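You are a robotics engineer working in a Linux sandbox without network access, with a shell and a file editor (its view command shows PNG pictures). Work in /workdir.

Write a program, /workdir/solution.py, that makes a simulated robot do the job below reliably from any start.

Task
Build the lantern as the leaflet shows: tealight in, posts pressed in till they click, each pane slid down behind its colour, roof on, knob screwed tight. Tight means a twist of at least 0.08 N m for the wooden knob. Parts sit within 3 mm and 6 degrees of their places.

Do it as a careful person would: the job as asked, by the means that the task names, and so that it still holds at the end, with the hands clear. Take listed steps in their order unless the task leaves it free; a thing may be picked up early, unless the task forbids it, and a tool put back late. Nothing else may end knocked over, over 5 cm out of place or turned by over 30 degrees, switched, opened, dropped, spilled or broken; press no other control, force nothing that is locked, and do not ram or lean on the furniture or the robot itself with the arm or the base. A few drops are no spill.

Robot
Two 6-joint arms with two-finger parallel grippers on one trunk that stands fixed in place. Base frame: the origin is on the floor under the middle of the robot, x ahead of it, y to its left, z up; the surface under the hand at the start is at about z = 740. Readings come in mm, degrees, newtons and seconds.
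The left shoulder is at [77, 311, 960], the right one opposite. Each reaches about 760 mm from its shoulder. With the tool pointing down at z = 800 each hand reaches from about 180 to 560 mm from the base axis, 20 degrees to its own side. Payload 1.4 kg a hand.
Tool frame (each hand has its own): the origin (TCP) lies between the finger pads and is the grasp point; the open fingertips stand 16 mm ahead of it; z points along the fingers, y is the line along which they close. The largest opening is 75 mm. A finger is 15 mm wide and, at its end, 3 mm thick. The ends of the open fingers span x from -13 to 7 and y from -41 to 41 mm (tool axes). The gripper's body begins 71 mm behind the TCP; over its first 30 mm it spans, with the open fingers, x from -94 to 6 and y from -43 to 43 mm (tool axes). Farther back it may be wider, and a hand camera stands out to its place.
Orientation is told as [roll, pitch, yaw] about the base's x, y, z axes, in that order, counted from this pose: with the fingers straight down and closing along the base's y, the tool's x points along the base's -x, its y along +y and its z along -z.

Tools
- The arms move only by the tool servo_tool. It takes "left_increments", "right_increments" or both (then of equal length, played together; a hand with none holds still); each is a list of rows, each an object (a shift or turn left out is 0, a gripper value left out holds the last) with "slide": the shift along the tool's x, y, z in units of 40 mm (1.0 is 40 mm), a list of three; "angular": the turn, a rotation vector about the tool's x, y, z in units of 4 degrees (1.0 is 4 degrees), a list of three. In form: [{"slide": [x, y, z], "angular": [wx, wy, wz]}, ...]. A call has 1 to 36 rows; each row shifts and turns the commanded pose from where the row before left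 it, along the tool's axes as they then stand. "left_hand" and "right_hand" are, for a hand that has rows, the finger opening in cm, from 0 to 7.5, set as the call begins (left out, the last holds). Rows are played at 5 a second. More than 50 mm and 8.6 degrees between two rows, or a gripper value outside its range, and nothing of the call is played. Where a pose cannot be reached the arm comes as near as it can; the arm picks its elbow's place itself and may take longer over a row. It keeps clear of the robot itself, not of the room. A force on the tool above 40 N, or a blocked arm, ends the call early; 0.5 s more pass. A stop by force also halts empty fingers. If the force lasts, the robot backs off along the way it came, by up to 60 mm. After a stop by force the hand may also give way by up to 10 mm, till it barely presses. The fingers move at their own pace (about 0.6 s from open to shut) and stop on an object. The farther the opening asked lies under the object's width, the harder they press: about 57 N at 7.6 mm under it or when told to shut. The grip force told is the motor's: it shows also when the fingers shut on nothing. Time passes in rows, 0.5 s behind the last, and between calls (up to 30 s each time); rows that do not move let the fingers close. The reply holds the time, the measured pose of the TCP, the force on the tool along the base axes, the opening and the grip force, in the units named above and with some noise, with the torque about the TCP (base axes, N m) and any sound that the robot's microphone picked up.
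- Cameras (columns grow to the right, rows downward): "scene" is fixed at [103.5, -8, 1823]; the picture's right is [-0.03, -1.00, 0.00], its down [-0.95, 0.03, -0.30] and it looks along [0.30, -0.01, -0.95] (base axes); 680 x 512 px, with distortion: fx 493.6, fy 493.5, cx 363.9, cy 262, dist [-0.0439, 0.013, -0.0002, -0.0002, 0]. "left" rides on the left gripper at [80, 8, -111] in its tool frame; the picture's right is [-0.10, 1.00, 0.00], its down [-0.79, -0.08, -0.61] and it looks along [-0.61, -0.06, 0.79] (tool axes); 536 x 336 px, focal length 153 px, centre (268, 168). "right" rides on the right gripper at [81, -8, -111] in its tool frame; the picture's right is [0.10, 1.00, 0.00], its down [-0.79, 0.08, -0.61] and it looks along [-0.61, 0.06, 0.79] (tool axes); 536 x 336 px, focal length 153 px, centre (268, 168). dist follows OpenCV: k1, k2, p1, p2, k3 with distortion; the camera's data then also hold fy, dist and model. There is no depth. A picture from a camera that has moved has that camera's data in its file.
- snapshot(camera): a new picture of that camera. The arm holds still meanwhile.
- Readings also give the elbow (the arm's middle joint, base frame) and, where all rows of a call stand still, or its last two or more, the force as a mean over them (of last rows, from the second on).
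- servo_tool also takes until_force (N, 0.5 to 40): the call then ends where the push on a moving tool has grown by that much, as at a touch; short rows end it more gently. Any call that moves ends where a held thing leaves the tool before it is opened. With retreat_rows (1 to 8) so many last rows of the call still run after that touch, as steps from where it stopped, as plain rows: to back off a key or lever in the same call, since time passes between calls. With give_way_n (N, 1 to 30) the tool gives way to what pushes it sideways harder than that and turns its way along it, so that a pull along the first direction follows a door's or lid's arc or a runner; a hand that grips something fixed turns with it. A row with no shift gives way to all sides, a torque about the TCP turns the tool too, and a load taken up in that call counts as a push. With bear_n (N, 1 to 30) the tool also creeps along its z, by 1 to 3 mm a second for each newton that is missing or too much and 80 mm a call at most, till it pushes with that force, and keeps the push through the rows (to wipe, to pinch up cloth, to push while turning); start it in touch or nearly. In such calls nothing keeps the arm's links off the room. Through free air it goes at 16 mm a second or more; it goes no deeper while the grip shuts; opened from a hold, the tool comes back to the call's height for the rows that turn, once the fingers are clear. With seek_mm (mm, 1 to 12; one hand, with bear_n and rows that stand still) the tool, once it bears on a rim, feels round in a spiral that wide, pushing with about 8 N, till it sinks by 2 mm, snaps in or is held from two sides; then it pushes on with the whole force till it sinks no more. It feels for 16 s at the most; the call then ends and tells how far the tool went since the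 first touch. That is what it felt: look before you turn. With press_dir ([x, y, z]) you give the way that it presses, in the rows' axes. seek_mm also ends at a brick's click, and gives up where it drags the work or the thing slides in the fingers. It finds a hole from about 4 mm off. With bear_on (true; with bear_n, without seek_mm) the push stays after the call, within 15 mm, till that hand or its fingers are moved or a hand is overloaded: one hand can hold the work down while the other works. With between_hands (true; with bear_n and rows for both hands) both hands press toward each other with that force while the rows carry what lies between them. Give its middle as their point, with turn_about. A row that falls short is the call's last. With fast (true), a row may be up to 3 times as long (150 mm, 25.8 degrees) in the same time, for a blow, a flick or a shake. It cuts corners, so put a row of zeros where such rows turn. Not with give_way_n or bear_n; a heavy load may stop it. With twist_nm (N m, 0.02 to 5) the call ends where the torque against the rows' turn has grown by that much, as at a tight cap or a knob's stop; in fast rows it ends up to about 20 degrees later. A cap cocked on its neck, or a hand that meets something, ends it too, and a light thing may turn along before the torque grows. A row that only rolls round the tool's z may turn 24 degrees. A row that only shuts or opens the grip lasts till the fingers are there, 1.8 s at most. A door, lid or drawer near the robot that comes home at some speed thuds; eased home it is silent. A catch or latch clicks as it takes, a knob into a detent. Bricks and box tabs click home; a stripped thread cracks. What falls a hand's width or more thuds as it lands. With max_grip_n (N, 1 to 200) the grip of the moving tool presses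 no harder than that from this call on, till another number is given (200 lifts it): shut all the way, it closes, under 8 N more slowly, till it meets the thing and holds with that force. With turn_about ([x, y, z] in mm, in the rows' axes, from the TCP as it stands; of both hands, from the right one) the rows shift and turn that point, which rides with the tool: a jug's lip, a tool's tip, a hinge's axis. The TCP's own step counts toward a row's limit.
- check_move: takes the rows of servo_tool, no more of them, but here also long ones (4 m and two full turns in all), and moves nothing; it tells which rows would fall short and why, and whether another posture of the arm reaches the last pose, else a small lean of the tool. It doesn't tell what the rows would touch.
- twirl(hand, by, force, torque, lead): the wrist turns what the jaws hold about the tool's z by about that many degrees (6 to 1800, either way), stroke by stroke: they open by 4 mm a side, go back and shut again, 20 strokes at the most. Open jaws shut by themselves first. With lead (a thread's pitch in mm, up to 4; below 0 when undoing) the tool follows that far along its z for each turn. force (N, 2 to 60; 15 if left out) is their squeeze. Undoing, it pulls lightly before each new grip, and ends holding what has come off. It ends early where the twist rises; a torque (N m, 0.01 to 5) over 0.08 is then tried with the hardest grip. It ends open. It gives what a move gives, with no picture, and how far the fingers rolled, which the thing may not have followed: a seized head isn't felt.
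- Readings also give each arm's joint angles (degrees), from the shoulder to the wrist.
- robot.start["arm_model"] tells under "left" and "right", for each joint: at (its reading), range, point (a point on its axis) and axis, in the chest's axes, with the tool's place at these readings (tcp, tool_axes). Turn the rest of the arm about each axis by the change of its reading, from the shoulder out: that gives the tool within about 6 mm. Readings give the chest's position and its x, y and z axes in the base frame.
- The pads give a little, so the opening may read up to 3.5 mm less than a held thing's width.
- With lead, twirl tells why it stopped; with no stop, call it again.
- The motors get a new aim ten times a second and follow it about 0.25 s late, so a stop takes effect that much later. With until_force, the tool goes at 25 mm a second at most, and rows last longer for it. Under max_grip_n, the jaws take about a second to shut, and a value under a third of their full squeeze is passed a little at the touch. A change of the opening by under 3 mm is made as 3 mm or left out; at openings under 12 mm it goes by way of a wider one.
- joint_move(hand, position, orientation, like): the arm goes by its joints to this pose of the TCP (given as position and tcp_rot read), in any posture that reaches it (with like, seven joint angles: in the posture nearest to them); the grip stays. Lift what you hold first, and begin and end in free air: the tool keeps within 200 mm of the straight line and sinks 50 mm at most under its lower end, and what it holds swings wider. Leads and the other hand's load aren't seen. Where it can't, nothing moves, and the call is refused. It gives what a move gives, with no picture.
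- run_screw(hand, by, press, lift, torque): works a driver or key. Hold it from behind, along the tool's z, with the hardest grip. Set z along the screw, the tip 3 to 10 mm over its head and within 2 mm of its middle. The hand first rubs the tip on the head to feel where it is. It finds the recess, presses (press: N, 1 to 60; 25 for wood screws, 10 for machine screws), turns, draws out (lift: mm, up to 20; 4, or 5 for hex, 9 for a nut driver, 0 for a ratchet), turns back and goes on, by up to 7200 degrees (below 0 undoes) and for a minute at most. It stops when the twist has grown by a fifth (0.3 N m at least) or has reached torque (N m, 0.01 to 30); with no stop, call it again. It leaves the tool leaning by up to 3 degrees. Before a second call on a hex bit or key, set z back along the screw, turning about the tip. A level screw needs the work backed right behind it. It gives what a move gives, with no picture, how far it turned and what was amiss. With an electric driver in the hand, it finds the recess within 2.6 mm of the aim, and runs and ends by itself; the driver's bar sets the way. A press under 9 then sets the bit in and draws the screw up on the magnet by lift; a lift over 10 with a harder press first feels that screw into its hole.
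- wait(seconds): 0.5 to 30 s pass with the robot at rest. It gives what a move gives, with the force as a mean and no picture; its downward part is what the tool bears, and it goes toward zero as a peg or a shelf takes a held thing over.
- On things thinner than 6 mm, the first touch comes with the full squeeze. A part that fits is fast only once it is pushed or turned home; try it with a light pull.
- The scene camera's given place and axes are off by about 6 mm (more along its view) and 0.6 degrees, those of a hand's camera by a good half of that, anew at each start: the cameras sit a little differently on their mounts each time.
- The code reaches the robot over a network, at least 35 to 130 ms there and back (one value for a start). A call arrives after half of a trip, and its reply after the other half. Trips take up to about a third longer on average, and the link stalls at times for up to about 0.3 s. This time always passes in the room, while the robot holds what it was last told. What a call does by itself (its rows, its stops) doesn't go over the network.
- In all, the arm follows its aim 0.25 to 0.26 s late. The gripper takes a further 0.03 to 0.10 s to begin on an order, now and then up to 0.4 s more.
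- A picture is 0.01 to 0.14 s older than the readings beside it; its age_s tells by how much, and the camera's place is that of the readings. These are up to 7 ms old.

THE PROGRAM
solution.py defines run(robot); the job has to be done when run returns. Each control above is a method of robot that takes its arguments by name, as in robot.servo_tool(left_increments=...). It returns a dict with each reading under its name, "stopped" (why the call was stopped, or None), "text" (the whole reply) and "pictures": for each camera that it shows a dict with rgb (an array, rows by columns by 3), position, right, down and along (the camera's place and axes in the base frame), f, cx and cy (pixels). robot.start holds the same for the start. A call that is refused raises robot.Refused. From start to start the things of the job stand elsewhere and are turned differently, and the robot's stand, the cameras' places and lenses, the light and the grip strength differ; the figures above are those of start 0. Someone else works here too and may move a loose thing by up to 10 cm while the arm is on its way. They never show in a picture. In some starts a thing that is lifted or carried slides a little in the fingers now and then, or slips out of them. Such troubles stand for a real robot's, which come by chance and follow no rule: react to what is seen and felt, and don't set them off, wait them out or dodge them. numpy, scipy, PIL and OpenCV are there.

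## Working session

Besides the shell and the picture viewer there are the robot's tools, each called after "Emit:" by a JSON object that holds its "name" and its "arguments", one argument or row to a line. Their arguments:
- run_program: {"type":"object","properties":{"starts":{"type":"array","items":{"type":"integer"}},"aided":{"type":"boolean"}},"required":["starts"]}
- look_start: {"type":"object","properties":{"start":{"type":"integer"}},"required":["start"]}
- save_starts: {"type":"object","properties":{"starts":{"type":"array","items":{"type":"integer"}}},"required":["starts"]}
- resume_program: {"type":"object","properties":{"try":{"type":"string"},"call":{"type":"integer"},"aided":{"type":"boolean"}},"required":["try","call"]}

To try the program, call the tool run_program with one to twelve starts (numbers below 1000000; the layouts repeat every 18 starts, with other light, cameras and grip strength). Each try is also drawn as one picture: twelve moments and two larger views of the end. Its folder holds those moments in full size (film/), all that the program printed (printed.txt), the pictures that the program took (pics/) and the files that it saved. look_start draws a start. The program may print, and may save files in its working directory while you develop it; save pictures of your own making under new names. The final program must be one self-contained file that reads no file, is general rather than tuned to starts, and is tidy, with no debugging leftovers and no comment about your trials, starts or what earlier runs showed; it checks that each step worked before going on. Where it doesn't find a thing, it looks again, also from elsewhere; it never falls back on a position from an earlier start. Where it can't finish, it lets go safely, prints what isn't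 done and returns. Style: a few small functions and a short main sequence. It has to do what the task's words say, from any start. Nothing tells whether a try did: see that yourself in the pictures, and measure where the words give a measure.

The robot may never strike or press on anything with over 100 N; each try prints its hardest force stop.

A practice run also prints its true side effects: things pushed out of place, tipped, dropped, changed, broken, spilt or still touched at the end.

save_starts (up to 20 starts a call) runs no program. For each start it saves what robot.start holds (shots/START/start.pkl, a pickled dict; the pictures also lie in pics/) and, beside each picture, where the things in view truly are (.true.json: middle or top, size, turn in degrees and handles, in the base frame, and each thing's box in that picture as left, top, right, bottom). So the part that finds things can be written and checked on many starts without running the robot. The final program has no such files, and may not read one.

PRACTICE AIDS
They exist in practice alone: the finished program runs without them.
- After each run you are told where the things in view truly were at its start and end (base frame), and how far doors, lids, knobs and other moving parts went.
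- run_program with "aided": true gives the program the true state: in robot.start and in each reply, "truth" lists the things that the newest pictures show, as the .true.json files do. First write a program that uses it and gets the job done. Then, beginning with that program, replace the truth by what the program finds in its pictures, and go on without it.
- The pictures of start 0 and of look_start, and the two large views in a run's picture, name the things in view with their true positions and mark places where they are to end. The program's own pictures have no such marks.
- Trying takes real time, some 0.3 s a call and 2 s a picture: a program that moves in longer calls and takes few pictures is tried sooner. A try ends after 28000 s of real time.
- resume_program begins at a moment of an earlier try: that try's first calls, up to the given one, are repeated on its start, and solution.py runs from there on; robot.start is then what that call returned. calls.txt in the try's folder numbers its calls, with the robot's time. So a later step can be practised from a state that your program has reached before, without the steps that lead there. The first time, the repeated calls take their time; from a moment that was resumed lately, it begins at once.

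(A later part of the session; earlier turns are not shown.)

Emit:
{"name": "run_program", "arguments": {
  "starts": [42,43,44,45,46,47,48,50,51,52,53,55],
  "aided": true
}}

```text
start 42: the program ran to its end; ended at 853 s after 603 calls; force stops 0; side effects: none; picture: runs/036_start42/film.png
truly, at the start (base frame, mm): beeswax tealight middle [570.0, -458.0, 747.0], turned 67.0 degrees; red glass pane middle [442.0, -265.0, 798.0], turned -90.0 degrees; blue glass pane middle [542.0, -150.0, 798.0], turned -90.0 degrees; yellow glass pane middle [442.0, -155.0, 798.0], turned -90.0 degrees; green glass pane middle [542.0, -260.0, 798.0], turned -90.0 degrees; lantern roof middle [449.0, 230.0, 777.0], turned -82.0 degrees; grooved lantern post middle [553.0, 325.0, 807.0], turned -90.0 degrees; grooved lantern post middle [553.0, 265.0, 807.0], turned -90.0 degrees; grooved lantern post middle [553.0, 205.0, 807.0], turned -90.0 degrees; grooved lantern post middle [553.0, 145.0, 807.0], turned -90.0 degrees; wooden knob middle [487.0, 395.0, 762.0], turned 161.0 degrees; purple moon cloth middle [418.0, 605.0, 763.0], its own corners [[350.0, 643.0, 740.0], [337.0, 532.0, 741.0], [557.0, 514.0, 740.0], [476.0, 714.0, 740.0]], 38% lying open
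truly, at the end (base frame, mm): red glass pane middle [442.0, 9.0, 818.0], turned -90.0 degrees; blue glass pane middle [487.0, -34.0, 818.0], turned -180.0 degrees; green glass pane middle [486.0, 54.0, 818.0], turned 180.0 degrees; lantern roof middle [486.0, 9.0, 891.0], turned -89.0 degrees; grooved lantern post middle [442.0, 53.0, 814.0], turned -90.0 degrees; grooved lantern post middle [442.0, -35.0, 814.0], turned -90.0 degrees; grooved lantern post middle [530.0, -35.0, 814.0], turned -90.0 degrees; wooden knob middle [486.0, 9.0, 927.0], turned -166.0 degrees; slate lantern base middle [486.0, 9.0, 759.0], turned -90.0 degrees; lantern board middle [486.0, 10.0, 752.0], turned -90.0 degrees; lantern leaflet middle [716.0, 85.0, 873.0], turned -91.0 degrees
45s]     fingers l 40 -> 39.8 0.0
[597 845s]     look l 140 0.94 jump [ 0.3 -0.2 -0.3  0.   0.1  0. ] base [ 1.  -0.4  0. ]
[600 847s]     look l 141 0.97 jump [ 0.7 -0.  -0.2  0.   0.   0.1] base [ 1.  -0.4  0. ]
[601 847s]     look r 142 0.80 jump [-0.  0.  0. -0.  0.  0.] base [ 0.8 -1.3 -0.5]
[601 847s]      at_home knob [141, 142] 0.73 () moved [0.  2.1 0.7 0.1 0.  0. ] | est [  0.8   0.8 158.5] true [  1.  -1. 158.] tilt 0
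The lantern is built.
[601 847s]     swing lack 0.92 2 [ -3.9  23.5 190.6]
[602 849s]     swing l [ -2.3  24.3 228.9] yaw 8 lean 40 lag [ 1.5  0.8 -1.7]
[603 853s]     swing l [-71.5 190.4 199.9] yaw -64 lean 56 lag [-1.4  0.1 -0.1]
[603 853s] END cpu 39 wall 1787

start 43: the program ran to its end; ended at 929 s after 655 calls; force stops 0; side effects: none; picture: runs/036_start43/film.png
truly, at the start (base frame, mm): beeswax tealight middle [525.0, -405.0, 756.0], turned -90.0 degrees; red glass pane middle [442.0, -315.0, 798.0], turned -90.0 degrees; blue glass pane middle [542.0, -200.0, 798.0], turned -90.0 degrees; yellow glass pane middle [442.0, -205.0, 798.0], turned -90.0 degrees; green glass pane middle [542.0, -310.0, 798.0], turned -90.0 degrees; lantern roof middle [433.0, 194.0, 777.0], turned 4.0 degrees; grooved lantern post middle [553.0, 275.0, 807.0], turned -90.0 degrees; grooved lantern post middle [553.0, 215.0, 807.0], turned -90.0 degrees; grooved lantern post middle [553.0, 155.0, 807.0], turned -90.0 degrees; grooved lantern post middle [553.0, 95.0, 807.0], turned -90.0 degrees; wooden knob middle [495.0, 392.0, 753.0], turned 23.0 degrees; slate lantern base middle [485.0, -40.0, 759.0], turned -90.0 degrees; lantern board middle [485.0, -40.0, 752.0], turned -90.0 degrees
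truly, at the end (base frame, mm): red glass pane middle [443.0, -40.0, 818.0], turned -90.0 degrees; blue glass pane middle [487.0, -84.0, 818.0], turned 180.0 degrees; lantern roof middle [487.0, -41.0, 891.0], turned 1.0 degrees; grooved lantern post middle [443.0, 3.0, 814.0], turned -90.0 degrees; grooved lantern post middle [443.0, -85.0, 814.0], turned -89.0 degrees; grooved lantern post middle [531.0, -85.0, 814.0], turned -90.0 degrees; wooden knob middle [487.0, -41.0, 927.0], turned 169.0 degrees; slate lantern base middle [487.0, -41.0, 759.0], turned -90.0 degrees; lantern board middle [486.0, -40.0, 752.0], turned -90.0 degrees; lantern leaflet middle [711.0, -51.0, 873.0], turned -92.0 degrees
   fingers l 40 -> 39.8 0.1
[649 921s]     look l 154 0.92 jump [ 0.5 -0.3 -0.3  0.   0.   0.1] base [ 1.2 -0.3 -0.4]
[652 923s]     look l 155 0.95 jump [0.4 0.  0.  0.  0.  0. ] base [ 1.2 -0.3 -0.4]
[653 923s]     look r 156 0.75 jump [-0.1  0.1  0.  -0.   0.  -0. ] base [ 1.2 -0.6 -0.4]
[653 923s]      at_home knob [155, 156] 0.65 () moved [ 0.5  0.9 -0.1 -0.1 -0.   0. ] | est [  1.7   0.2 157.7] true [  2.  -1. 158.] tilt 0
The lantern is built.
[653 923s]     swing lack 0.78 2 [ -1.1  22.9 192.1]
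[654 926s]     swing l [ -2.2  23.3 231.2] yaw 6 lean 40 lag [-1.   0.3 -0.9]
[655 929s]     swing l [-72.2 190.9 199.2] yaw -64 lean 55 lag [-2.2  1.  -0.8]
[655 929s] END cpu 47 wall 1975

start 44: the program ran to its end; ended at 846 s after 592 calls; force stops 0; side effects: none; picture: runs/036_start44/film.png
truly, at the start (base frame, mm): beeswax tealight middle [525.0, -355.0, 756.0], turned -90.0 degrees; red glass pane middle [442.0, -265.0, 798.0], turned -90.0 degrees; blue glass pane middle [542.0, -150.0, 798.0], turned -90.0 degrees; yellow glass pane middle [442.0, -155.0, 798.0], turned -90.0 degrees; green glass pane middle [542.0, -260.0, 798.0], turned -90.0 degrees; lantern roof middle [449.0, 230.0, 777.0], turned -82.0 degrees; grooved lantern post middle [553.0, 325.0, 807.0], turned -90.0 degrees; grooved lantern post middle [553.0, 265.0, 807.0], turned -90.0 degrees; grooved lantern post middle [553.0, 205.0, 807.0], turned -90.0 degrees; grooved lantern post middle [553.0, 145.0, 807.0], turned -90.0 degrees; wooden knob middle [505.0, 380.0, 766.0], turned -90.0 degrees; purple moon cloth middle [418.0, 605.0, 763.0], its own corners [[350.0, 643.0, 740.0], [337.0, 532.0, 741.0], [557.0, 514.0, 740.0], [476.0, 714.0, 740.0]], 38% lying open
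truly, at the end (base frame, mm): red glass pane middle [443.0, 10.0, 818.0], turned -90.0 degrees; blue glass pane middle [487.0, -34.0, 818.0], turned 180.0 degrees; lantern roof middle [488.0, 10.0, 891.0], turned -89.0 degrees; grooved lantern post middle [444.0, 54.0, 814.0], turned -90.0 degrees; grooved lantern post middle [443.0, -34.0, 814.0], turned -90.0 degrees; grooved lantern post middle [531.0, -34.0, 814.0], turned 180.0 degrees; wooden knob middle [488.0, 10.0, 927.0], turned -28.0 degrees; slate lantern base middle [487.0, 10.0, 759.0], turned -90.0 degrees; lantern board middle [486.0, 10.0, 752.0], turned -90.0 degrees; lantern leaflet middle [713.0, 17.0, 873.0], turned -91.0 degrees
gers l 40 -> 39.9 0.0
[586 838s]     look l 140 0.90 jump [ 0.5 -0.3 -0.3  0.1  0.1  0.1] base [ 1.   0.9 -0.4]
[589 840s]     look l 141 0.95 jump [ 0.6 -0.2 -0.4  0.1  0.1  0.1] base [ 1.   0.9 -0.4]
[590 840s]     look r 142 0.83 jump [ 0.1  0.  -0.   0.   0.   0. ] base [ 1.4  1.6 -0.4]
[590 840s]      at_home knob [141, 142] 0.73 () moved [ 0.8  0.1  0.5 -0.1 -0.   0. ] | est [  2.2   1.7 158.3] true [  3.   0. 158.] tilt 0
The lantern is built.
[590 840s]     swing lack 0.90 2 [ -2.4  25.3 191.3]
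[591 842s]     swing l [ -1.4  26.8 230.8] yaw 5 lean 40 lag [ 0.9  1.4 -0.5]
[592 846s]     swing l [-72.5 191.  199.5] yaw -64 lean 55 lag [-2.5  1.1 -0.4]
[592 846s] END cpu 42 wall 1779

start 45: the program ran to its end; ended at 926 s after 642 calls; force stops 0; side effects: none; picture: runs/036_start45/film.png
truly, at the start (base frame, mm): beeswax tealight middle [490.0, -386.0, 756.0], turned 2.0 degrees; red glass pane middle [392.0, -315.0, 798.0], turned -90.0 degrees; blue glass pane middle [492.0, -200.0, 798.0], turned -90.0 degrees; yellow glass pane middle [392.0, -205.0, 798.0], turned -90.0 degrees; green glass pane middle [492.0, -310.0, 798.0], turned -90.0 degrees; lantern roof middle [395.0, 191.0, 777.0], turned -127.0 degrees; grooved lantern post middle [503.0, 275.0, 807.0], turned -90.0 degrees; grooved lantern post middle [503.0, 215.0, 807.0], turned -90.0 degrees; grooved lantern post middle [503.0, 155.0, 807.0], turned -90.0 degrees; grooved lantern post middle [503.0, 95.0, 807.0], turned -90.0 degrees; wooden knob middle [452.0, 302.0, 762.0], turned -19.0 degrees; purple moon cloth middle [368.0, 555.0, 763.0], its own corners [[300.0, 593.0, 740.0], [287.0, 482.0, 741.0], [507.0, 464.0, 740.0], [426.0, 664.0, 740.0]], 38% lying open
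truly, at the end (base frame, mm): red glass pane middle [392.0, -41.0, 818.0], turned -90.0 degrees; blue glass pane middle [436.0, -85.0, 818.0], turned 180.0 degrees; lantern roof middle [437.0, -42.0, 891.0], turned 91.0 degrees; grooved lantern post middle [392.0, 2.0, 814.0], turned -90.0 degrees; grooved lantern post middle [392.0, -86.0, 814.0], turned -90.0 degrees; grooved lantern post middle [480.0, -86.0, 814.0], turned -90.0 degrees; wooden knob middle [437.0, -42.0, 927.0], turned -175.0 degrees; slate lantern base middle [436.0, -42.0, 759.0], turned -90.0 degrees; lantern board middle [436.0, -41.0, 752.0], turned -90.0 degrees; lantern leaflet middle [670.0, 4.0, 873.0], turned -91.0 degrees
rs l 40 -> 39.8 0.1
[636 919s]     look l 148 0.92 jump [ 0.4 -0.2 -0.2  0.1  0.1  0.1] base [ 0.5 -0.1 -0.2]
[639 921s]     look l 149 0.93 jump [ 0.5 -0.1  0.1 -0.   0.   0. ] base [ 0.5 -0.1 -0.2]
[640 921s]     look r 150 0.78 jump [-0.   0.1  0.1 -0.  -0.   0. ] base [ 0.7 -1.7 -0.5]
[640 921s]      at_home knob [149, 150] 0.71 () moved [ 0.6  1.2 -0.   0.  -0.   0. ] | est [  1.3  -0.5 157.8] true [  2.  -2. 158.] tilt 0
The lantern is built.
[640 921s]     swing lack 0.72 2 [ -2.4  29.3 193.5]
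[641 923s]     swing l [ -3.3  28.2 232.9] yaw -11 lean 41 lag [-1.  -1.1 -0.6]
[642 926s]     swing l [-72.  190.4 198.8] yaw -64 lean 56 lag [-2.1  0.5 -1.1]
[642 926s] END cpu 57 wall 1955

start 46: the program ran to its end; ended at 325 s after 286 calls; force stops 0; side effects: none; picture: runs/036_start46/film.png
truly, at the start (base frame, mm): beeswax tealight middle [572.0, -417.0, 747.0], turned 124.0 degrees; red glass pane middle [442.0, -265.0, 798.0], turned -90.0 degrees; blue glass pane middle [542.0, -150.0, 798.0], turned -90.0 degrees; yellow glass pane middle [442.0, -155.0, 798.0], turned -90.0 degrees; green glass pane middle [542.0, -260.0, 798.0], turned -90.0 degrees; lantern roof middle [449.0, 230.0, 777.0], turned -82.0 degrees; grooved lantern post middle [553.0, 325.0, 807.0], turned -90.0 degrees; grooved lantern post middle [553.0, 265.0, 807.0], turned -90.0 degrees; grooved lantern post middle [553.0, 205.0, 807.0], turned -90.0 degrees; grooved lantern post middle [553.0, 145.0, 807.0], turned -90.0 degrees; wooden knob middle [503.0, 444.0, 753.0], turned 98.0 degrees; purple moon cloth middle [418.0, 605.0, 763.0], its own corners [[350.0, 643.0, 740.0], [337.0, 532.0, 741.0], [557.0, 514.0, 740.0], [476.0, 714.0, 740.0]], 38% lying open
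truly, at the end (base frame, mm): beeswax tealight middle [487.0, 9.0, 771.0], turned -157.0 degrees; red glass pane middle [442.0, 10.0, 818.0], turned -90.0 degrees; blue glass pane middle [543.0, -150.0, 798.0], turned -90.0 degrees; yellow glass pane middle [443.0, -155.0, 798.0], turned -90.0 degrees; green glass pane middle [481.0, 54.0, 891.0], turned -177.0 degrees; lantern roof middle [450.0, 230.0, 777.0], turned -82.0 degrees; grooved lantern post middle [441.0, 53.0, 814.0], turned -89.0 degrees; grooved lantern post middle [442.0, -35.0, 814.0], turned -89.0 degrees; grooved lantern post middle [529.0, 54.0, 814.0], turned -89.0 degrees; grooved lantern post middle [530.0, -34.0, 814.0], turned -90.0 degrees; slate lantern base middle [486.0, 9.0, 759.0], turned -90.0 degrees; lantern board middle [486.0, 10.0, 752.0], turned -90.0 degrees; lantern leaflet middle [724.0, 13.0, 873.0], turned -88.0 degrees
.0 degrees)"]
the right arm cannot reach its aim; trying again
[284 320s]    !!  ["right hand out of reach, approached as far as the arm can: row 1 (row 1: the arm can't take that pose from this posture; short by 7.0 mm and 1.0 degrees)"]
Stopped, as the right arm cannot reach its aim. Not fitted: yellow pane, green pane, blue pane, roof, knob.
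[284 320s]     swing lack 1.09 2 [  4.1  27.7 208.2]
[284 320s]     swing lack 2.03 3 [-15.2   1.1 110.1]
[284 320s]     swing lack 2.05 3 [-16.8  -0.9  97. ]
[285 321s]     swing r [-45.4  26.4 245.1] yaw -0 lean 33 lag [ 0.5 -1.2 -3.2]
[286 325s]     swing r [ -72.4 -189.9  197.9] yaw 64 lean 55 lag [-2.4  0.1 -2. ]
[286 325s] END cpu 21 wall 741

start 47: the program ran to its end; ended at 883 s after 604 calls; force stops 0; side effects: none; picture: runs/036_start47/film.png
truly, at the start (base frame, mm): beeswax tealight middle [567.0, -467.0, 747.0], turned -112.0 degrees; red glass pane middle [442.0, -265.0, 798.0], turned -90.0 degrees; blue glass pane middle [542.0, -150.0, 798.0], turned -90.0 degrees; yellow glass pane middle [442.0, -155.0, 798.0], turned -90.0 degrees; green glass pane middle [542.0, -260.0, 798.0], turned -90.0 degrees; lantern roof middle [449.0, 230.0, 777.0], turned -82.0 degrees; grooved lantern post middle [553.0, 325.0, 807.0], turned -90.0 degrees; grooved lantern post middle [553.0, 265.0, 807.0], turned -90.0 degrees; grooved lantern post middle [553.0, 205.0, 807.0], turned -90.0 degrees; grooved lantern post middle [553.0, 145.0, 807.0], turned -90.0 degrees; wooden knob middle [496.0, 343.0, 762.0], turned 116.0 degrees; purple moon cloth middle [418.0, 605.0, 763.0], its own corners [[350.0, 643.0, 740.0], [337.0, 532.0, 741.0], [557.0, 514.0, 740.0], [476.0, 714.0, 740.0]], 38% lying open
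truly, at the end (base frame, mm): red glass pane middle [442.0, 9.0, 818.0], turned -90.0 degrees; blue glass pane middle [487.0, -35.0, 818.0], turned 180.0 degrees; green glass pane middle [487.0, 53.0, 818.0], turned 180.0 degrees; lantern roof middle [487.0, 9.0, 891.0], turned 1.0 degrees; grooved lantern post middle [443.0, 53.0, 814.0], turned -90.0 degrees; grooved lantern post middle [443.0, -35.0, 814.0], turned -90.0 degrees; grooved lantern post middle [531.0, 53.0, 814.0], turned -90.0 degrees; grooved lantern post middle [531.0, -35.0, 814.0], turned -90.0 degrees; wooden knob middle [487.0, 9.0, 927.0], turned 180.0 degrees; slate lantern base middle [487.0, 9.0, 759.0], turned -90.0 degrees; lantern board middle [486.0, 9.0, 752.0], turned -90.0 degrees; lantern leaflet middle [727.0, 56.0, 873.0], turned -91.0 degrees
ers l 40 -> 39.8 0.1
[598 875s]     look l 140 0.96 jump [ 0.2 -0.1 -0.1  0.1  0.1  0. ] base [ 0.5 -0.8 -0.2]
[601 877s]     look l 141 0.95 jump [ 0.6 -0.   0.1 -0.   0.1  0. ] base [ 0.5 -0.8 -0.2]
[602 877s]     look r 142 0.80 jump [-0.   0.1  0.  -0.  -0.   0. ] base [ 1.  -0.7 -0.4]
[602 877s]      at_home knob [141, 142] 0.76 () moved [-0.   0.4  0.  -0.1 -0.   0. ] | est [  1.   -0.3 157.8] true [  2.  -1. 158.] tilt 0
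The lantern is built.
[602 877s]     swing lack 1.14 2 [ -3.7  21.  188.5]
[603 880s]     swing l [ -4.3  23.6 227.3] yaw -7 lean 42 lag [-0.4  2.7 -1.3]
[604 883s]     swing l [-72.7 192.2 200.3] yaw -64 lean 56 lag [-2.7  2.3  0.4]
[604 883s] END cpu 39 wall 1884

start 48: the program ran to its end; ended at 920 s after 631 calls; force stops 0; side effects: none; picture: runs/036_start48/film.png
truly, at the start (base frame, mm): beeswax tealight middle [413.0, -453.0, 747.0], turned -86.0 degrees; red glass pane middle [442.0, -265.0, 798.0], turned -90.0 degrees; blue glass pane middle [542.0, -150.0, 798.0], turned -90.0 degrees; yellow glass pane middle [442.0, -155.0, 798.0], turned -90.0 degrees; green glass pane middle [542.0, -260.0, 798.0], turned -90.0 degrees; lantern roof middle [449.0, 230.0, 777.0], turned -82.0 degrees; grooved lantern post middle [553.0, 325.0, 807.0], turned -90.0 degrees; grooved lantern post middle [553.0, 265.0, 807.0], turned -90.0 degrees; grooved lantern post middle [553.0, 205.0, 807.0], turned -90.0 degrees; grooved lantern post middle [553.0, 145.0, 807.0], turned -90.0 degrees; wooden knob middle [493.0, 391.0, 762.0], turned 45.0 degrees; purple moon cloth middle [418.0, 605.0, 763.0], its own corners [[350.0, 643.0, 740.0], [337.0, 532.0, 741.0], [557.0, 514.0, 740.0], [476.0, 714.0, 740.0]], 38% lying open
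truly, at the end (base frame, mm): red glass pane middle [444.0, 9.0, 818.0], turned -90.0 degrees; blue glass pane middle [488.0, -35.0, 818.0], turned 180.0 degrees; lantern roof middle [488.0, 9.0, 891.0], turned -89.0 degrees; grooved lantern post middle [444.0, 53.0, 814.0], turned -90.0 degrees; grooved lantern post middle [444.0, -35.0, 814.0], turned -90.0 degrees; grooved lantern post middle [532.0, -35.0, 814.0], turned 179.0 degrees; wooden knob middle [488.0, 9.0, 927.0], turned -168.0 degrees; slate lantern base middle [488.0, 9.0, 759.0], turned -90.0 degrees; lantern board middle [487.0, 9.0, 752.0], turned -90.0 degrees; lantern leaflet middle [719.0, 85.0, 873.0], turned -91.0 degrees
gers l 40 -> 39.8 0.0
[625 913s]     look l 148 0.92 jump [ 0.5  0.  -0.2  0.   0.1  0. ] base [ 1.6 -0.3 -0.1]
[628 915s]     look l 149 0.96 jump [ 0.6  0.4  0.1 -0.   0.1  0. ] base [ 1.6 -0.3 -0.1]
[629 915s]     look r 150 0.85 jump [-0.   0.2  0.1 -0.   0.   0. ] base [ 1.7  0.  -0.2]
[629 915s]      at_home knob [149, 150] 0.77 () moved [ 0.8 -0.2 -0.2  0.  -0.   0. ] | est [  2.5  -0.1 157.6] true [  3.  -1. 158.] tilt 0
The lantern is built.
[629 915s]     swing lack 1.14 2 [ -2.5  24.1 188. ]
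[630 916s]     swing l [ -3.4  25.4 227.4] yaw 7 lean 40 lag [-1.   1.2 -0.7]
[631 920s]     swing l [-71.7 191.9 200.4] yaw -64 lean 55 lag [-1.5  1.8  0.3]
[631 920s] END cpu 54 wall 1982

start 50: the program ran to its end; ended at 892 s after 629 calls; force stops 0; side effects: none; picture: runs/036_start50/film.png
truly, at the start (base frame, mm): beeswax tealight middle [542.0, -376.0, 756.0], turned 125.0 degrees; red glass pane middle [442.0, -265.0, 798.0], turned -90.0 degrees; blue glass pane middle [542.0, -150.0, 798.0], turned -90.0 degrees; yellow glass pane middle [442.0, -155.0, 798.0], turned -90.0 degrees; green glass pane middle [542.0, -260.0, 798.0], turned -90.0 degrees; lantern roof middle [449.0, 230.0, 777.0], turned -82.0 degrees; grooved lantern post middle [553.0, 325.0, 807.0], turned -90.0 degrees; grooved lantern post middle [553.0, 265.0, 807.0], turned -90.0 degrees; grooved lantern post middle [553.0, 205.0, 807.0], turned -90.0 degrees; grooved lantern post middle [553.0, 145.0, 807.0], turned -90.0 degrees; wooden knob middle [498.0, 350.0, 762.0], turned -66.0 degrees; purple moon cloth middle [418.0, 605.0, 763.0], its own corners [[350.0, 643.0, 740.0], [337.0, 532.0, 741.0], [557.0, 514.0, 740.0], [476.0, 714.0, 740.0]], 38% lying open
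truly, at the end (base frame, mm): red glass pane middle [442.0, 10.0, 818.0], turned -90.0 degrees; blue glass pane middle [486.0, -34.0, 818.0], turned -180.0 degrees; lantern roof middle [486.0, 10.0, 891.0], turned -89.0 degrees; grooved lantern post middle [442.0, 54.0, 814.0], turned -90.0 degrees; grooved lantern post middle [442.0, -34.0, 814.0], turned -90.0 degrees; grooved lantern post middle [530.0, -34.0, 814.0], turned -90.0 degrees; wooden knob middle [486.0, 10.0, 927.0], turned -152.0 degrees; slate lantern base middle [486.0, 10.0, 759.0], turned -90.0 degrees; lantern board middle [486.0, 10.0, 752.0], turned -90.0 degrees; lantern leaflet middle [712.0, 8.0, 873.0], turned -91.0 degrees
4s]     fingers l 40 -> 39.8 0.1
[623 884s]     look l 147 0.96 jump [ 0.4 -0.1 -0.2  0.   0.   0. ] base [0.4 0.5 0. ]
[626 886s]     look l 148 0.97 jump [-0.1 -0.2  0.   0.  -0.   0. ] base [0.3 0.5 0. ]
[627 886s]     look r 149 0.78 jump [-0. -0.  0.  0. -0.  0.] base [ 0.7  0.2 -0.1]
[627 886s]      at_home knob [148, 149] 0.71 () moved [ 0.4  1.1  0.7 -0.1 -0.   0. ] | est [  1.1   1.3 158.4] true [  1.   0. 158.] tilt 0
The lantern is built.
[627 886s]     swing lack 0.83 2 [ -4.8  26.6 189.3]
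[628 888s]     swing l [ -5.6  26.9 228.3] yaw 21 lean 38 lag [-0.8  0.3 -1.1]
[629 892s]     swing l [-71.4 190.9 199.4] yaw -65 lean 56 lag [-1.4  0.9 -0.6]
[629 892s] END cpu 44 wall 1861

start 51: the program ran to its end; ended at 904 s after 601 calls; force stops 0; side effects: none; picture: runs/036_start51/film.png
truly, at the start (base frame, mm): beeswax tealight middle [438.0, -445.0, 747.0], turned -28.0 degrees; red glass pane middle [442.0, -265.0, 798.0], turned -90.0 degrees; blue glass pane middle [542.0, -150.0, 798.0], turned -90.0 degrees; yellow glass pane middle [442.0, -155.0, 798.0], turned -90.0 degrees; green glass pane middle [542.0, -260.0, 798.0], turned -90.0 degrees; lantern roof middle [447.0, 247.0, 777.0], turned 101.0 degrees; grooved lantern post middle [553.0, 325.0, 807.0], turned -90.0 degrees; grooved lantern post middle [553.0, 265.0, 807.0], turned -90.0 degrees; grooved lantern post middle [553.0, 205.0, 807.0], turned -90.0 degrees; grooved lantern post middle [553.0, 145.0, 807.0], turned -90.0 degrees; wooden knob middle [502.0, 437.0, 753.0], turned -177.0 degrees; purple moon cloth middle [418.0, 605.0, 763.0], its own corners [[350.0, 643.0, 740.0], [337.0, 532.0, 741.0], [557.0, 514.0, 740.0], [476.0, 714.0, 740.0]], 38% lying open
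truly, at the end (base frame, mm): red glass pane middle [443.0, 10.0, 818.0], turned -90.0 degrees; blue glass pane middle [487.0, -35.0, 818.0], turned 180.0 degrees; green glass pane middle [487.0, 54.0, 818.0], turned -180.0 degrees; lantern roof middle [487.0, 9.0, 891.0], turned 91.0 degrees; grooved lantern post middle [443.0, 53.0, 814.0], turned -90.0 degrees; grooved lantern post middle [443.0, -35.0, 814.0], turned -90.0 degrees; grooved lantern post middle [531.0, 53.0, 814.0], turned -89.0 degrees; grooved lantern post middle [531.0, -35.0, 814.0], turned -180.0 degrees; wooden knob middle [487.0, 9.0, 927.0], turned -166.0 degrees; slate lantern base middle [487.0, 9.0, 759.0], turned -90.0 degrees; lantern board middle [486.0, 10.0, 752.0], turned -90.0 degrees; lantern leaflet middle [722.0, 31.0, 873.0], turned -90.0 degrees
gers l 40 -> 39.8 0.0
[595 895s]     look l 140 0.93 jump [ 0.5 -0.5 -0.6  0.1  0.1  0.1] base [ 0.8 -0.2 -0.2]
[598 898s]     look l 141 0.97 jump [ 0.9 -0.2 -0.4  0.1  0.1  0.1] base [ 0.8 -0.2 -0.2]
[599 898s]     look r 142 0.79 jump [ 0.   0.1  0.  -0.   0.   0. ] base [ 1.1 -1.2 -0.4]
[599 898s]      at_home knob [141, 142] 0.74 () moved [ 0.9  1.9  0.5 -0.2 -0.  -0. ] | est [  1.9   0.7 158.3] true [  2.  -1. 158.] tilt 0
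The lantern is built.
[599 898s]     swing lack 0.85 2 [ -2.1  23.6 192. ]
[600 900s]     swing l [ -0.1  23.2 229.1] yaw 6 lean 40 lag [ 2.1 -0.4 -3. ]
[601 904s]     swing l [-73.  189.4 199.8] yaw -64 lean 56 lag [-3.  -0.7 -0.2]
[601 904s] END cpu 39 wall 1882

start 52: the program ran to its end; ended at 253 s after 225 calls; force stops 1, the hardest at 47 N; side effects: none; picture: runs/036_start52/film.png
truly, at the start (base frame, mm): beeswax tealight middle [476.0, -462.0, 747.0], turned 174.0 degrees; red glass pane middle [442.0, -265.0, 798.0], turned -90.0 degrees; blue glass pane middle [542.0, -150.0, 798.0], turned -90.0 degrees; yellow glass pane middle [442.0, -155.0, 798.0], turned -90.0 degrees; green glass pane middle [542.0, -260.0, 798.0], turned -90.0 degrees; lantern roof middle [449.0, 230.0, 777.0], turned -82.0 degrees; grooved lantern post middle [553.0, 325.0, 807.0], turned -90.0 degrees; grooved lantern post middle [553.0, 265.0, 807.0], turned -90.0 degrees; grooved lantern post middle [553.0, 205.0, 807.0], turned -90.0 degrees; grooved lantern post middle [553.0, 145.0, 807.0], turned -90.0 degrees; wooden knob middle [505.0, 380.0, 766.0], turned -90.0 degrees; purple moon cloth middle [418.0, 605.0, 763.0], its own corners [[350.0, 643.0, 740.0], [337.0, 532.0, 741.0], [557.0, 514.0, 740.0], [476.0, 714.0, 740.0]], 38% lying open
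truly, at the end (base frame, mm): beeswax tealight middle [486.0, 10.0, 771.0], turned -132.0 degrees; red glass pane middle [442.0, -265.0, 798.0], turned -90.0 degrees; blue glass pane middle [542.0, -150.0, 798.0], turned -90.0 degrees; yellow glass pane middle [442.0, -155.0, 798.0], turned -90.0 degrees; green glass pane middle [542.0, -260.0, 798.0], turned -90.0 degrees; lantern roof middle [449.0, 230.0, 777.0], turned -82.0 degrees; grooved lantern post middle [553.0, 325.0, 807.0], turned -90.0 degrees; grooved lantern post middle [543.0, 260.0, 771.0], turned -83.0 degrees; grooved lantern post middle [529.0, 54.0, 814.0], turned -90.0 degrees; grooved lantern post middle [529.0, -34.0, 814.0], turned 180.0 degrees; wooden knob middle [505.0, 380.0, 766.0], turned -90.0 degrees; slate lantern base middle [485.0, 10.0, 759.0], turned -90.0 degrees; lantern board middle [485.0, 10.0, 752.0], turned -90.0 degrees; lantern leaflet middle [716.0, 0.0, 873.0], turned -88.0 degrees
 0.1  0.3  0.2 -0.   0.1 -0.1] base [ 0.3  0.4 -0.2]
[220 245s]      confirm post [74] 0.48 (0.48 0.49) moved [ 0.1 -0.4  0.5  0.1 -0.1 -0. ] | est [-31.8 172.9 -13.4] true [ 58. 250.   2.] tilt 88
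[222 247s]     look l 75 0.16 jump [0. 0. 0. 0. 0. 0.] base [ 0.3  0.4 -0.2]
[222 247s]      confirm post [75] 0.39 (0.39 0.39) moved [-0.4  2.3 -0.1 -0.2  0.3  0. ] | est [-32.1 175.3 -13.5] true [ 58. 250.   2.] tilt 88
the post is not where it was; trying again
Stopped, as the post could not be fitted. Not fitted: post, post, yellow pane, green pane, red pane, blue pane, roof, knob.
[225 253s]     swing l [-70.5 190.4 190.8] yaw -64 lean 55 lag [-0.5  0.5 -9.3]
[225 253s] END cpu 42 wall 568

start 53: the program ran to its end; ended at 1036 s after 731 calls; force stops 0; side effects: none; picture: runs/036_start53/film.png
truly, at the start (base frame, mm): beeswax tealight middle [534.0, -398.0, 754.0], turned -126.0 degrees; red glass pane middle [442.0, -265.0, 798.0], turned -90.0 degrees; blue glass pane middle [542.0, -150.0, 798.0], turned -90.0 degrees; yellow glass pane middle [442.0, -155.0, 798.0], turned -90.0 degrees; green glass pane middle [542.0, -260.0, 798.0], turned -90.0 degrees; lantern roof middle [449.0, 230.0, 777.0], turned -82.0 degrees; grooved lantern post middle [553.0, 325.0, 807.0], turned -90.0 degrees; grooved lantern post middle [553.0, 265.0, 807.0], turned -90.0 degrees; grooved lantern post middle [553.0, 205.0, 807.0], turned -90.0 degrees; grooved lantern post middle [553.0, 145.0, 807.0], turned -90.0 degrees; wooden knob middle [494.0, 429.0, 753.0], turned 33.0 degrees; purple moon cloth middle [418.0, 605.0, 763.0], its own corners [[350.0, 643.0, 740.0], [337.0, 532.0, 741.0], [557.0, 514.0, 740.0], [476.0, 714.0, 740.0]], 38% lying open
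truly, at the end (base frame, mm): red glass pane middle [442.0, 10.0, 818.0], turned -90.0 degrees; blue glass pane middle [486.0, -34.0, 818.0], turned 180.0 degrees; lantern roof middle [486.0, 10.0, 891.0], turned -179.0 degrees; grooved lantern post middle [442.0, 54.0, 814.0], turned -90.0 degrees; grooved lantern post middle [442.0, -34.0, 814.0], turned -90.0 degrees; grooved lantern post middle [530.0, -34.0, 814.0], turned -90.0 degrees; wooden knob middle [486.0, 10.0, 927.0], turned 106.0 degrees; slate lantern base middle [486.0, 10.0, 759.0], turned -90.0 degrees; lantern board middle [485.0, 10.0, 752.0], turned -90.0 degrees; lantern leaflet middle [718.0, 4.0, 873.0], turned -91.0 degrees
0 -> 40.4 0.1
[725 1028s]     look l 178 0.92 jump [ 0.3 -0.5 -0.7  0.1  0.   0.1] base [ 0.8  0.5 -0.1]
[728 1031s]     look l 179 0.95 jump [ 0.3  0.2  0.2 -0.  -0.   0. ] base [ 0.8  0.5 -0.1]
[729 1031s]     look r 180 0.79 jump [ 0.1 -0.1  0.1 -0.   0.   0. ] base [ 0.9 -0.5 -0.2]
[729 1031s]      at_home knob [179, 180] 0.80 () moved [-0.2  1.3  0.6  0.1  0.  -0. ] | est [  0.7   0.8 158.4] true [  1.   0. 158.] tilt 0
The lantern is built.
[729 1031s]     swing lack 0.74 2 [ -1.9  31.9 194.7]
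[730 1033s]     swing l [ -2.4  32.1 233.7] yaw 3 lean 39 lag [-0.5  0.3 -0.9]
[731 1036s]     swing l [-69.9 190.4 199. ] yaw -64 lean 56 lag [ 0.1  0.4 -1. ]
[731 1036s] END cpu 58 wall 2207

start 55: the program ran to its end; ended at 1400 s after 1233 calls; force stops 0; side effects: lantern pane yellow is still touched; picture: runs/036_start55/film.png
truly, at the start (base frame, mm): beeswax tealight middle [540.0, -383.0, 756.0], turned -108.0 degrees; red glass pane middle [442.0, -265.0, 798.0], turned -90.0 degrees; blue glass pane middle [542.0, -150.0, 798.0], turned -90.0 degrees; yellow glass pane middle [442.0, -155.0, 798.0], turned -90.0 degrees; green glass pane middle [542.0, -260.0, 798.0], turned -90.0 degrees; lantern roof middle [449.0, 230.0, 777.0], turned -82.0 degrees; grooved lantern post middle [553.0, 325.0, 807.0], turned -90.0 degrees; grooved lantern post middle [553.0, 265.0, 807.0], turned -90.0 degrees; grooved lantern post middle [553.0, 205.0, 807.0], turned -90.0 degrees; grooved lantern post middle [553.0, 145.0, 807.0], turned -90.0 degrees; wooden knob middle [496.0, 403.0, 762.0], turned 90.0 degrees; purple moon cloth middle [418.0, 605.0, 763.0], its own corners [[350.0, 643.0, 740.0], [337.0, 532.0, 741.0], [557.0, 514.0, 740.0], [476.0, 714.0, 740.0]], 38% lying open
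truly, at the end (base frame, mm): beeswax tealight middle [486.0, 10.0, 771.0], turned -147.0 degrees; red glass pane middle [443.0, 10.0, 818.0], turned -89.0 degrees; blue glass pane middle [487.0, -33.0, 818.0], turned -179.0 degrees; yellow glass pane middle [446.0, -170.0, 814.0], turned -93.0 degrees; green glass pane middle [544.0, -259.0, 798.0], turned -90.0 degrees; lantern roof middle [450.0, 231.0, 777.0], turned -82.0 degrees; grooved lantern post middle [442.0, 54.0, 814.0], turned -89.0 degrees; grooved lantern post middle [443.0, -34.0, 814.0], turned -89.0 degrees; grooved lantern post middle [530.0, 55.0, 814.0], turned -89.0 degrees; grooved lantern post middle [531.0, -33.0, 814.0], turned -89.0 degrees; wooden knob middle [497.0, 404.0, 762.0], turned 90.0 degrees; slate lantern base middle [486.0, 11.0, 759.0], turned -89.0 degrees; lantern board middle [486.0, 11.0, 752.0], turned -90.0 degrees; lantern leaflet middle [711.0, 23.0, 873.0], turned -91.0 degrees
)
    ~~~~~~~~^^^^^^^^^^^
  File "solution.py", line 1089, in put_back
    let_go(arm)
    ~~~~~~^^^^^
  File "solution.py", line 1061, in let_go
    arm.ease()
    ~~~~~~~~^^
  File "solution.py", line 629, in ease
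    self.play([self.reading], step=5)
    ~~~~~~~~~^^^^^^^^^^^^^^^^^^^^^^^^
  File "solution.py", line 1281, in g
    r = f(*a, **k)
  File "solution.py", line 576, in play
    reply = self.robot.servo_tool(**{self.side + "_increments": rows}, **options)
  File "solution.py", line 1265, in call
    if STATE.get("t", 0) > 1400: raise RuntimeError("too long")
                                 ^^^^^^^^^^^^^^^^^^^^^^^^^^^^^^
RuntimeError: too long

[1234 1400s] END cpu 69 wall 3075
```

```bash
cd /workdir; grep -n "===== green" -A62 runs/036_start46/printed.txt | grep -v "swing lack" | cut -c1-210 | sed 's/  */ /g' | head -60
```

```text
281:[251 279s] ===== green pane 6
282-[251 279s] plan green pane 2.1 yaw 90 lean 35 -> yaw 0 lean 35 cpu 18
285-[252 281s] swing r [-18.7 -37. 195.3] yaw 90 lean 34 lag [ 1.2 -0.5 -0.4]
286-[253 283s] swing r [ 54.6 -271.7 100.9] yaw 90 lean 35 lag [ 0.7 -1.7 -1.1]
287-[254 283s] look r 72 0.75 jump [ 0.9 -0.1 -1. -0. 0.1 0.1] base [0.5 1. 0.4]
288-[256 284s] look r 73 0.74 jump [ 0.6 -0.1 -0.2 -0. 0. 0.1] base [0.5 1.3 0.4]
289-[258 286s] look r 74 0.75 jump [ 0.2 0.2 -0.1 -0. -0. 0. ] base [0.5 1.6 0.4]
290-[261 288s] settled [1.7 0.4 1.1] [ 0.3 -0.1 -0.3] lag [ 1. -1.9 -0.4]
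291-[262 290s] fingers r 0 -> 2.1 60.0
292-[264 292s] look r 75 0.77 jump [-0.4 -0. 0.6 -0. -0.1 -0.1] base [0.6 2. 0.4]
303-[265 296s] swing r [ 110.5 -236.7 181. ] yaw 83 lean 31 lag [ 0.7 0.4 -1.4]
304-[266 299s] swing r [-27.2 -40.5 200.6] yaw 23 lean 21 lag [-1.6 -1.2 -2.5]
305-[267 301s] swing r [ -1. 44.7 191.9] yaw 1 lean 35 lag [-2.3 -1.3 -1.2]
306-[268 301s] look r 76 0.85 jump [-0. -1.3 0.4 0.1 -0.1 -0.1] base [-0.1 0.3 0.2]
307-[269 301s] look l 77 0.76 jump [ 0.2 0.2 0. -0.1 0. -0. ] base [-0.1 0.3 0.2]
308-[269 301s] watch green pane [76, 77] 0.65 (0.25 0.65) moved [ 3.8 -0.1 5. -0.3 -4.9 0.1] | est [ 0.1 43. 161.5] true [ 1. 42. 161.] tilt 5
309-the green pane sits askew in the fingers; trying again
310-[270 303s] fingers r 0 -> 2.1 59.6
311-[272 305s] sink [ -2.2 -2.5 140.5] [-0.6 0.6 0.1] lag [-1.5 -1.5 -5. ] limit 5.5 F [-2.9 -3.5 -2.8]
312-[273 306s] sink [ -0.6 -1.1 138.3] [-0.2 0.3 -0. ] lag [-1.3 -1.8 -3.7] limit 5.5 F [7.2 7. 2.2]
313-[274 307s] sink [ -1.1 0.3 135.7] [-0.2 0.3 0.1] lag [-1.9 -1. -2.7] limit 5.5 F [-5.6 -5.7 -4.1]
314-[275 308s] sink [ 0. 0.6 131.6] [ 0.2 -0.1 0.1] lag [-1.8 -0.8 -3.3] limit 5.5 F [6.6 6.8 0.7]
315-[276 310s] sink [ 1. 1.2 130. ] [ 0.3 -0.3 0.1] lag [-1.2 -0.1 -1.3] limit 5.5 F [-5.1 -6.3 -2.5]
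316-[277 311s] sink [ -0.2 0.9 125.9] [ 0.2 -0.2 0.1] lag [-1.8 0.2 -1.9] limit 5.5 F [5.4 6.6 3.7]
317-[278 312s] sink [ 0.8 0.6 125. ] [ 0.1 -0.1 -0.1] lag [-1. 0.6 0.7] limit 5.5 F [-6.7 -8.2 -2.8]
318-[279 313s] sink [ 2.8 -0.1 124.4] [-0. -0.6 -0.4] lag [0.7 0.3 3.6] limit 5.5 F [4.8 5. 7.8]
319-[280 314s] sink [ 3. -0.6 123.5] [ 0.1 -0.9 -0.1] lag [ 1.9 -0.3 6.2] limit 5.5 F [ 2.8 5.6 10.1]
320-[282 318s] fingers r 30 -> 30.1 0.1
321-[283 319s] !! ["right hand out of reach, approached as far as the arm can: row 4 (row 4: the arm can't take that pose from this posture; short by 10.0 mm and 1.0 degrees)"]
322-the right arm cannot reach its aim; trying again
323-[284 320s] !! ["right hand out of reach, approached as far as the arm can: row 1 (row 1: the arm can't take that pose from this posture; short by 7.0 mm and 1.0 degrees)"]
324-Stopped, as the right arm cannot reach its aim. Not fitted: yellow pane, green pane, blue pane, roof, knob.
328-[285 321s] swing r [-45.4 26.4 245.1] yaw -0 lean 33 lag [ 0.5 -1.2 -3.2]
329-[286 325s] swing r [ -72.4 -189.9 197.9] yaw 64 lean 55 lag [-2.4 0.1 -2. ]
330-[286 325s] END cpu 21 wall 741 
331- 
```

```bash
cd /workdir; grep -n "===== post 3" -A75 runs/036_start52/printed.txt | grep -v "swing lack" | cut -c1-230 | sed 's/  */ /g' | head -64
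```

```text
161:[138 148s] ===== post 3
162-[138 148s] plan post 1.0 yaw -0 lean 50 -> yaw -0 lean 50 cpu 11
164-[139 150s] swing l [ 71.5 214.1 155.8] yaw 1 lean 50 lag [ 0.7 -1.1 -0.7]
165-[140 152s] swing l [ 65.4 256.1 116.7] yaw 1 lean 50 lag [-0.6 1.2 0.6]
166-[141 152s] look l 42 0.80 jump [ 0.1 2.3 0.2 -0.2 -0. -0.1] base [-0.3 0.2 0. ]
167-[141 152s] confirm post [42] 0.87 (0.87 0.87) moved [ 0.3 0.6 0.6 0.1 -0.3 -0.2] | est [ 68.3 255.6 38.6] true [ 68. 255. 38.] tilt 0
168-[143 153s] look l 43 0.79 jump [ 0.1 0.5 -0.2 0. -0.1 -0. ] base [-0.4 0.5 0.1]
169-[143 153s] confirm post [43] 0.90 (0.90 0.90) moved [ 0.5 0.1 -0.4 -0. -0.1 0. ] | est [ 68.8 255.6 38.3] true [ 68. 255. 38.] tilt 0
170-[145 154s] look l 44 0.68 jump [ 0.4 0.9 0.5 -0. 0.1 -0. ] base [-0.4 0.8 0.2]
171-[145 154s] confirm post [44] 0.87 (0.87 0.91) moved [ 1.5 0.1 -0.7 0. 0.2 -0. ] | est [ 70.3 255.7 37.6] true [ 68. 255. 38.] tilt 0
172-[148 157s] settled [0.9 0.2 0. ] [-0. -0.2 -0. ] lag [ 0.1 0.6 -0.4]
173-[149 158s] fingers l 0 -> 15.2 49.8
174-[150 161s] !! stopped in row 7 (left hand): the held thing left the tool; the commanded pose is now the measured one []
175-the left arm met something; trying again
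176-[151 162s] fingers l 0 -> 0.0 38.1
177-the post is not in the fingers; trying again
178-[154 167s] swing l [ -0.5 260.2 217.3] yaw 0 lean 25 lag [ 0.8 -0.2 -0.6]
179-[155 167s] look l 45 0.77 jump [ 0.4 -1. 0.3 0.3 0. 0. ] base [ 0.2 0.2 -0.2]
180-[155 167s] spot post 45 True [-89.4 262.6 -12.2 -6.5 90. 6.3] [ 7.1 28.4 40.5 43.9 42.4 52.3 51.4 52.4]
181-[156 170s] swing l [-40.9 269.7 66.8] yaw 0 lean 10 lag [ 0.1 -0.3 2.5]
182-[157 170s] look l 46 0.77 jump [-1.8 -0.8 -0.4 -0. 0. 0.2] base [ 0.6 0.4 -0.2]
183-[157 170s] spot post 46 True [-91.4 262. -12.2 -6.9 89.7 6.2] [51.1 34.8 39. 41.5 36.2 27.9 34.7]
184-[157 170s] plan post inf cpu 14
185-no grip takes the post to its place; trying again
186-[160 177s] swing l [-81.4 271.6 130.3] yaw 0 lean 10 lag [ 0.6 -0.6 0.6]
187-[161 177s] look l 47 0.78 jump [-0.6 -0.2 0.1 0. 0. 0.1] base [ 0.8 0.3 -0.2]
188-[161 177s] spot post 47 True [-91.7 261.6 -12.3 -6.2 89.2 5.9] [50.6 0. 40.5 41.3 46.8 49.8 40.1 31.8]
189-[162 179s] swing l [-45.1 268.9 66.2] yaw -0 lean 10 lag [-1.9 0.2 1.3]
190-[163 179s] look l 48 0.77 jump [ 0.5 0.7 -0.3 -0. 0.1 -0.1] base [ 0.9 0.3 -0.2]
191-[163 179s] spot post 48 False [-91.7 261.6 -12.3 -6.2 89.2 5.9] [49.5 42.2 34.6 39.5 21.9 39.9 26.4]
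192-[164 182s] swing l [ -2.7 257.8 165. ] yaw -0 lean 25 lag [ 0.9 -0.7 -0.7]
193-[165 182s] look l 49 0.79 jump [ 0.9 0.5 0.8 -0.1 0.1 -0.2] base [ 0.5 0. -0.2]
194-[165 182s] spot post 49 True [-88.3 262.5 -12. -6.1 89.9 6.3] [47.9 17.1 45.1 50.9 41. 47.3 51.4 43. ]
195-[166 184s] swing l [-39.9 269.5 67.5] yaw 0 lean 10 lag [-0. -0.2 3. ]
196-[167 184s] look l 50 0.76 jump [-0.5 -0.7 -0.1 0.1 -0.1 0.1] base [ 0.8 0.2 -0.2]
197-[167 184s] spot post 50 False [-88.3 262.5 -12. -6.1 89.9 6.3] [44.7 41.1 37.8 37.4 38.1 36.5 41.5]
198-[168 186s] swing l [-26.8 343.6 120.2] yaw 0 lean 10 lag [-0.7 0.1 -1.5]
199-[169 186s] look l 51 0.76 jump [-0. 0.9 0.5 -0. 0. -0.2] base [ 0.6 0. -0.2]
200-[169 186s] spot post 51 True [-90.2 262. -11.6 -7. 88.9 6.5] [47.2 9. 38.3 37.4 28.9 30.2 25.9 29.4]
201-[170 189s] swing l [-41. 269.4 68.6] yaw -0 lean 10 lag [ 0.8 -0.4 2.9]
202-[171 189s] look l 52 0.76 jump [-0.6 -0.2 -0.4 0. -0.1 0. ] base [ 0.7 0.2 -0.3]
203-[171 189s] spot post 52 False [-90.2 262. -11.6 -7. 88.9 6.5] [49.1 40.9 37.3 38.8 37.8 23.5 20.9]
204-[172 191s] swing l [-36.5 444.1 123. ] yaw -0 lean 10 lag [-0.4 0.7 1.2]
205-[173 191s] look l 53 0.67 jump [-0.5 -0. -0.4 0.1 -0.1 -0.1] base [ 0.6 0.1 -0.2]
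206-[173 191s] spot post 53 True [-90.3 256.4 -10.4 -7.3 89.2 6.6] [46.1 7.7 37.6 24.4 34.9 22.6 37.7 23. ]
207-[174 194s] swing l [-42.5 264.7 66.1] yaw -0 lean 10 lag [-0.6 0.4 -0.6]
208-[175 194s] look l 54 0.76 jump [ 0.1 -0.2 0.2 0. 0. 0. ] base [ 0.8 0.2 -0.2]
209-[175 194s] spot post 54 False [-90.3 256.4 -10.4 -7.3 89.2 6.6] [49.3 35.1 38.3 36.1 24.7 34. 40.3]
210-[176 196s] swing l [-56.2 223. 120.6] yaw -0 lean 10 lag [-0.1 -0.5 -1.2]
211-[177 196s] look l 55 0.75 jump [-0. -0. 0. 0. 0. 0.] base [ 0.7 0.3 -0.2]
212-[177 196s] spot post 55 True [ 68.4 251.7 -8. -0. 0.1 3.8] [52.8 56.2 38. 38.7 49.2 50.9 25.1 25.9]
213-[178 198s] swing l [ 49.2 251.4 113.9] yaw 0 lean 25 lag [-2.3 -1.2 1. ]
214-[179 198s] look l 56 0.74 jump [ 0. -0.4 -0.3 0.1 -0. -0.1] base [ 0.3 0.1 -0.2]
215-[179 198s] spot post 56 True [-75.4 170.1 -12.2 -6.1 89.8 6.5] [26.9 51.7 42.4 42.6 51.3 19.4 32.7]
216-[179 198s] plan post 7.3 yaw 8 lean 0 -> yaw -0 lean 90 cpu 27
217-[180 201s] swing l [ 10.6 183. 55.6] yaw 8 lean 1 lag [0.9 1.1 1.9]
218-[181 201s] look l 57 0.76 jump [-0.2 1.3 -0.2 -0.1 -0.2 0. ] base [ 0.3 0.2 -0.2]
219-[181 201s] confirm post [57] 0.41 (0.41 0.50) moved [-1.8 -2.9 -0.3 1.4 -0.7 0.3] | est [-31.7 173.6 -12.4] true [ 58. 250. 2.] tilt 88
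220-[183 202s] look l 58 0.75 jump [-0.1 0.4 -0.4 0.1 0. -0.1] base [ 0.2 0.3 -0.2]
221-[183 202s] confirm post [58] 0.47 (0.47 0.47) moved [-0.3 -0.7 -0.2 0.4 0.3 -0.1] | est [-32. 172.9 -12.7] true [ 58. 250. 2.] tilt 88
222-[185 204s] look l 59 0.74 jump [-1.8 -0.5 -3.7 0.2 -0.4 0.1] base [ 0.2 0.3 -0.2]
223-[185 204s] confirm post [59] 0.45 (0.45 0.44) moved [-0.5 0.2 -0.7 -0.3 0.3 -0.2] | est [-32.5 173.1 -13.4] true [ 58. 250. 2.] tilt 88
224-[187 206s] !! stopped in row 1 (left hand): the force on the tool passed its limit at 47 N (the readings are from after the stop); the commanded pose is now the measured one []
225-the left arm met something; trying again
```

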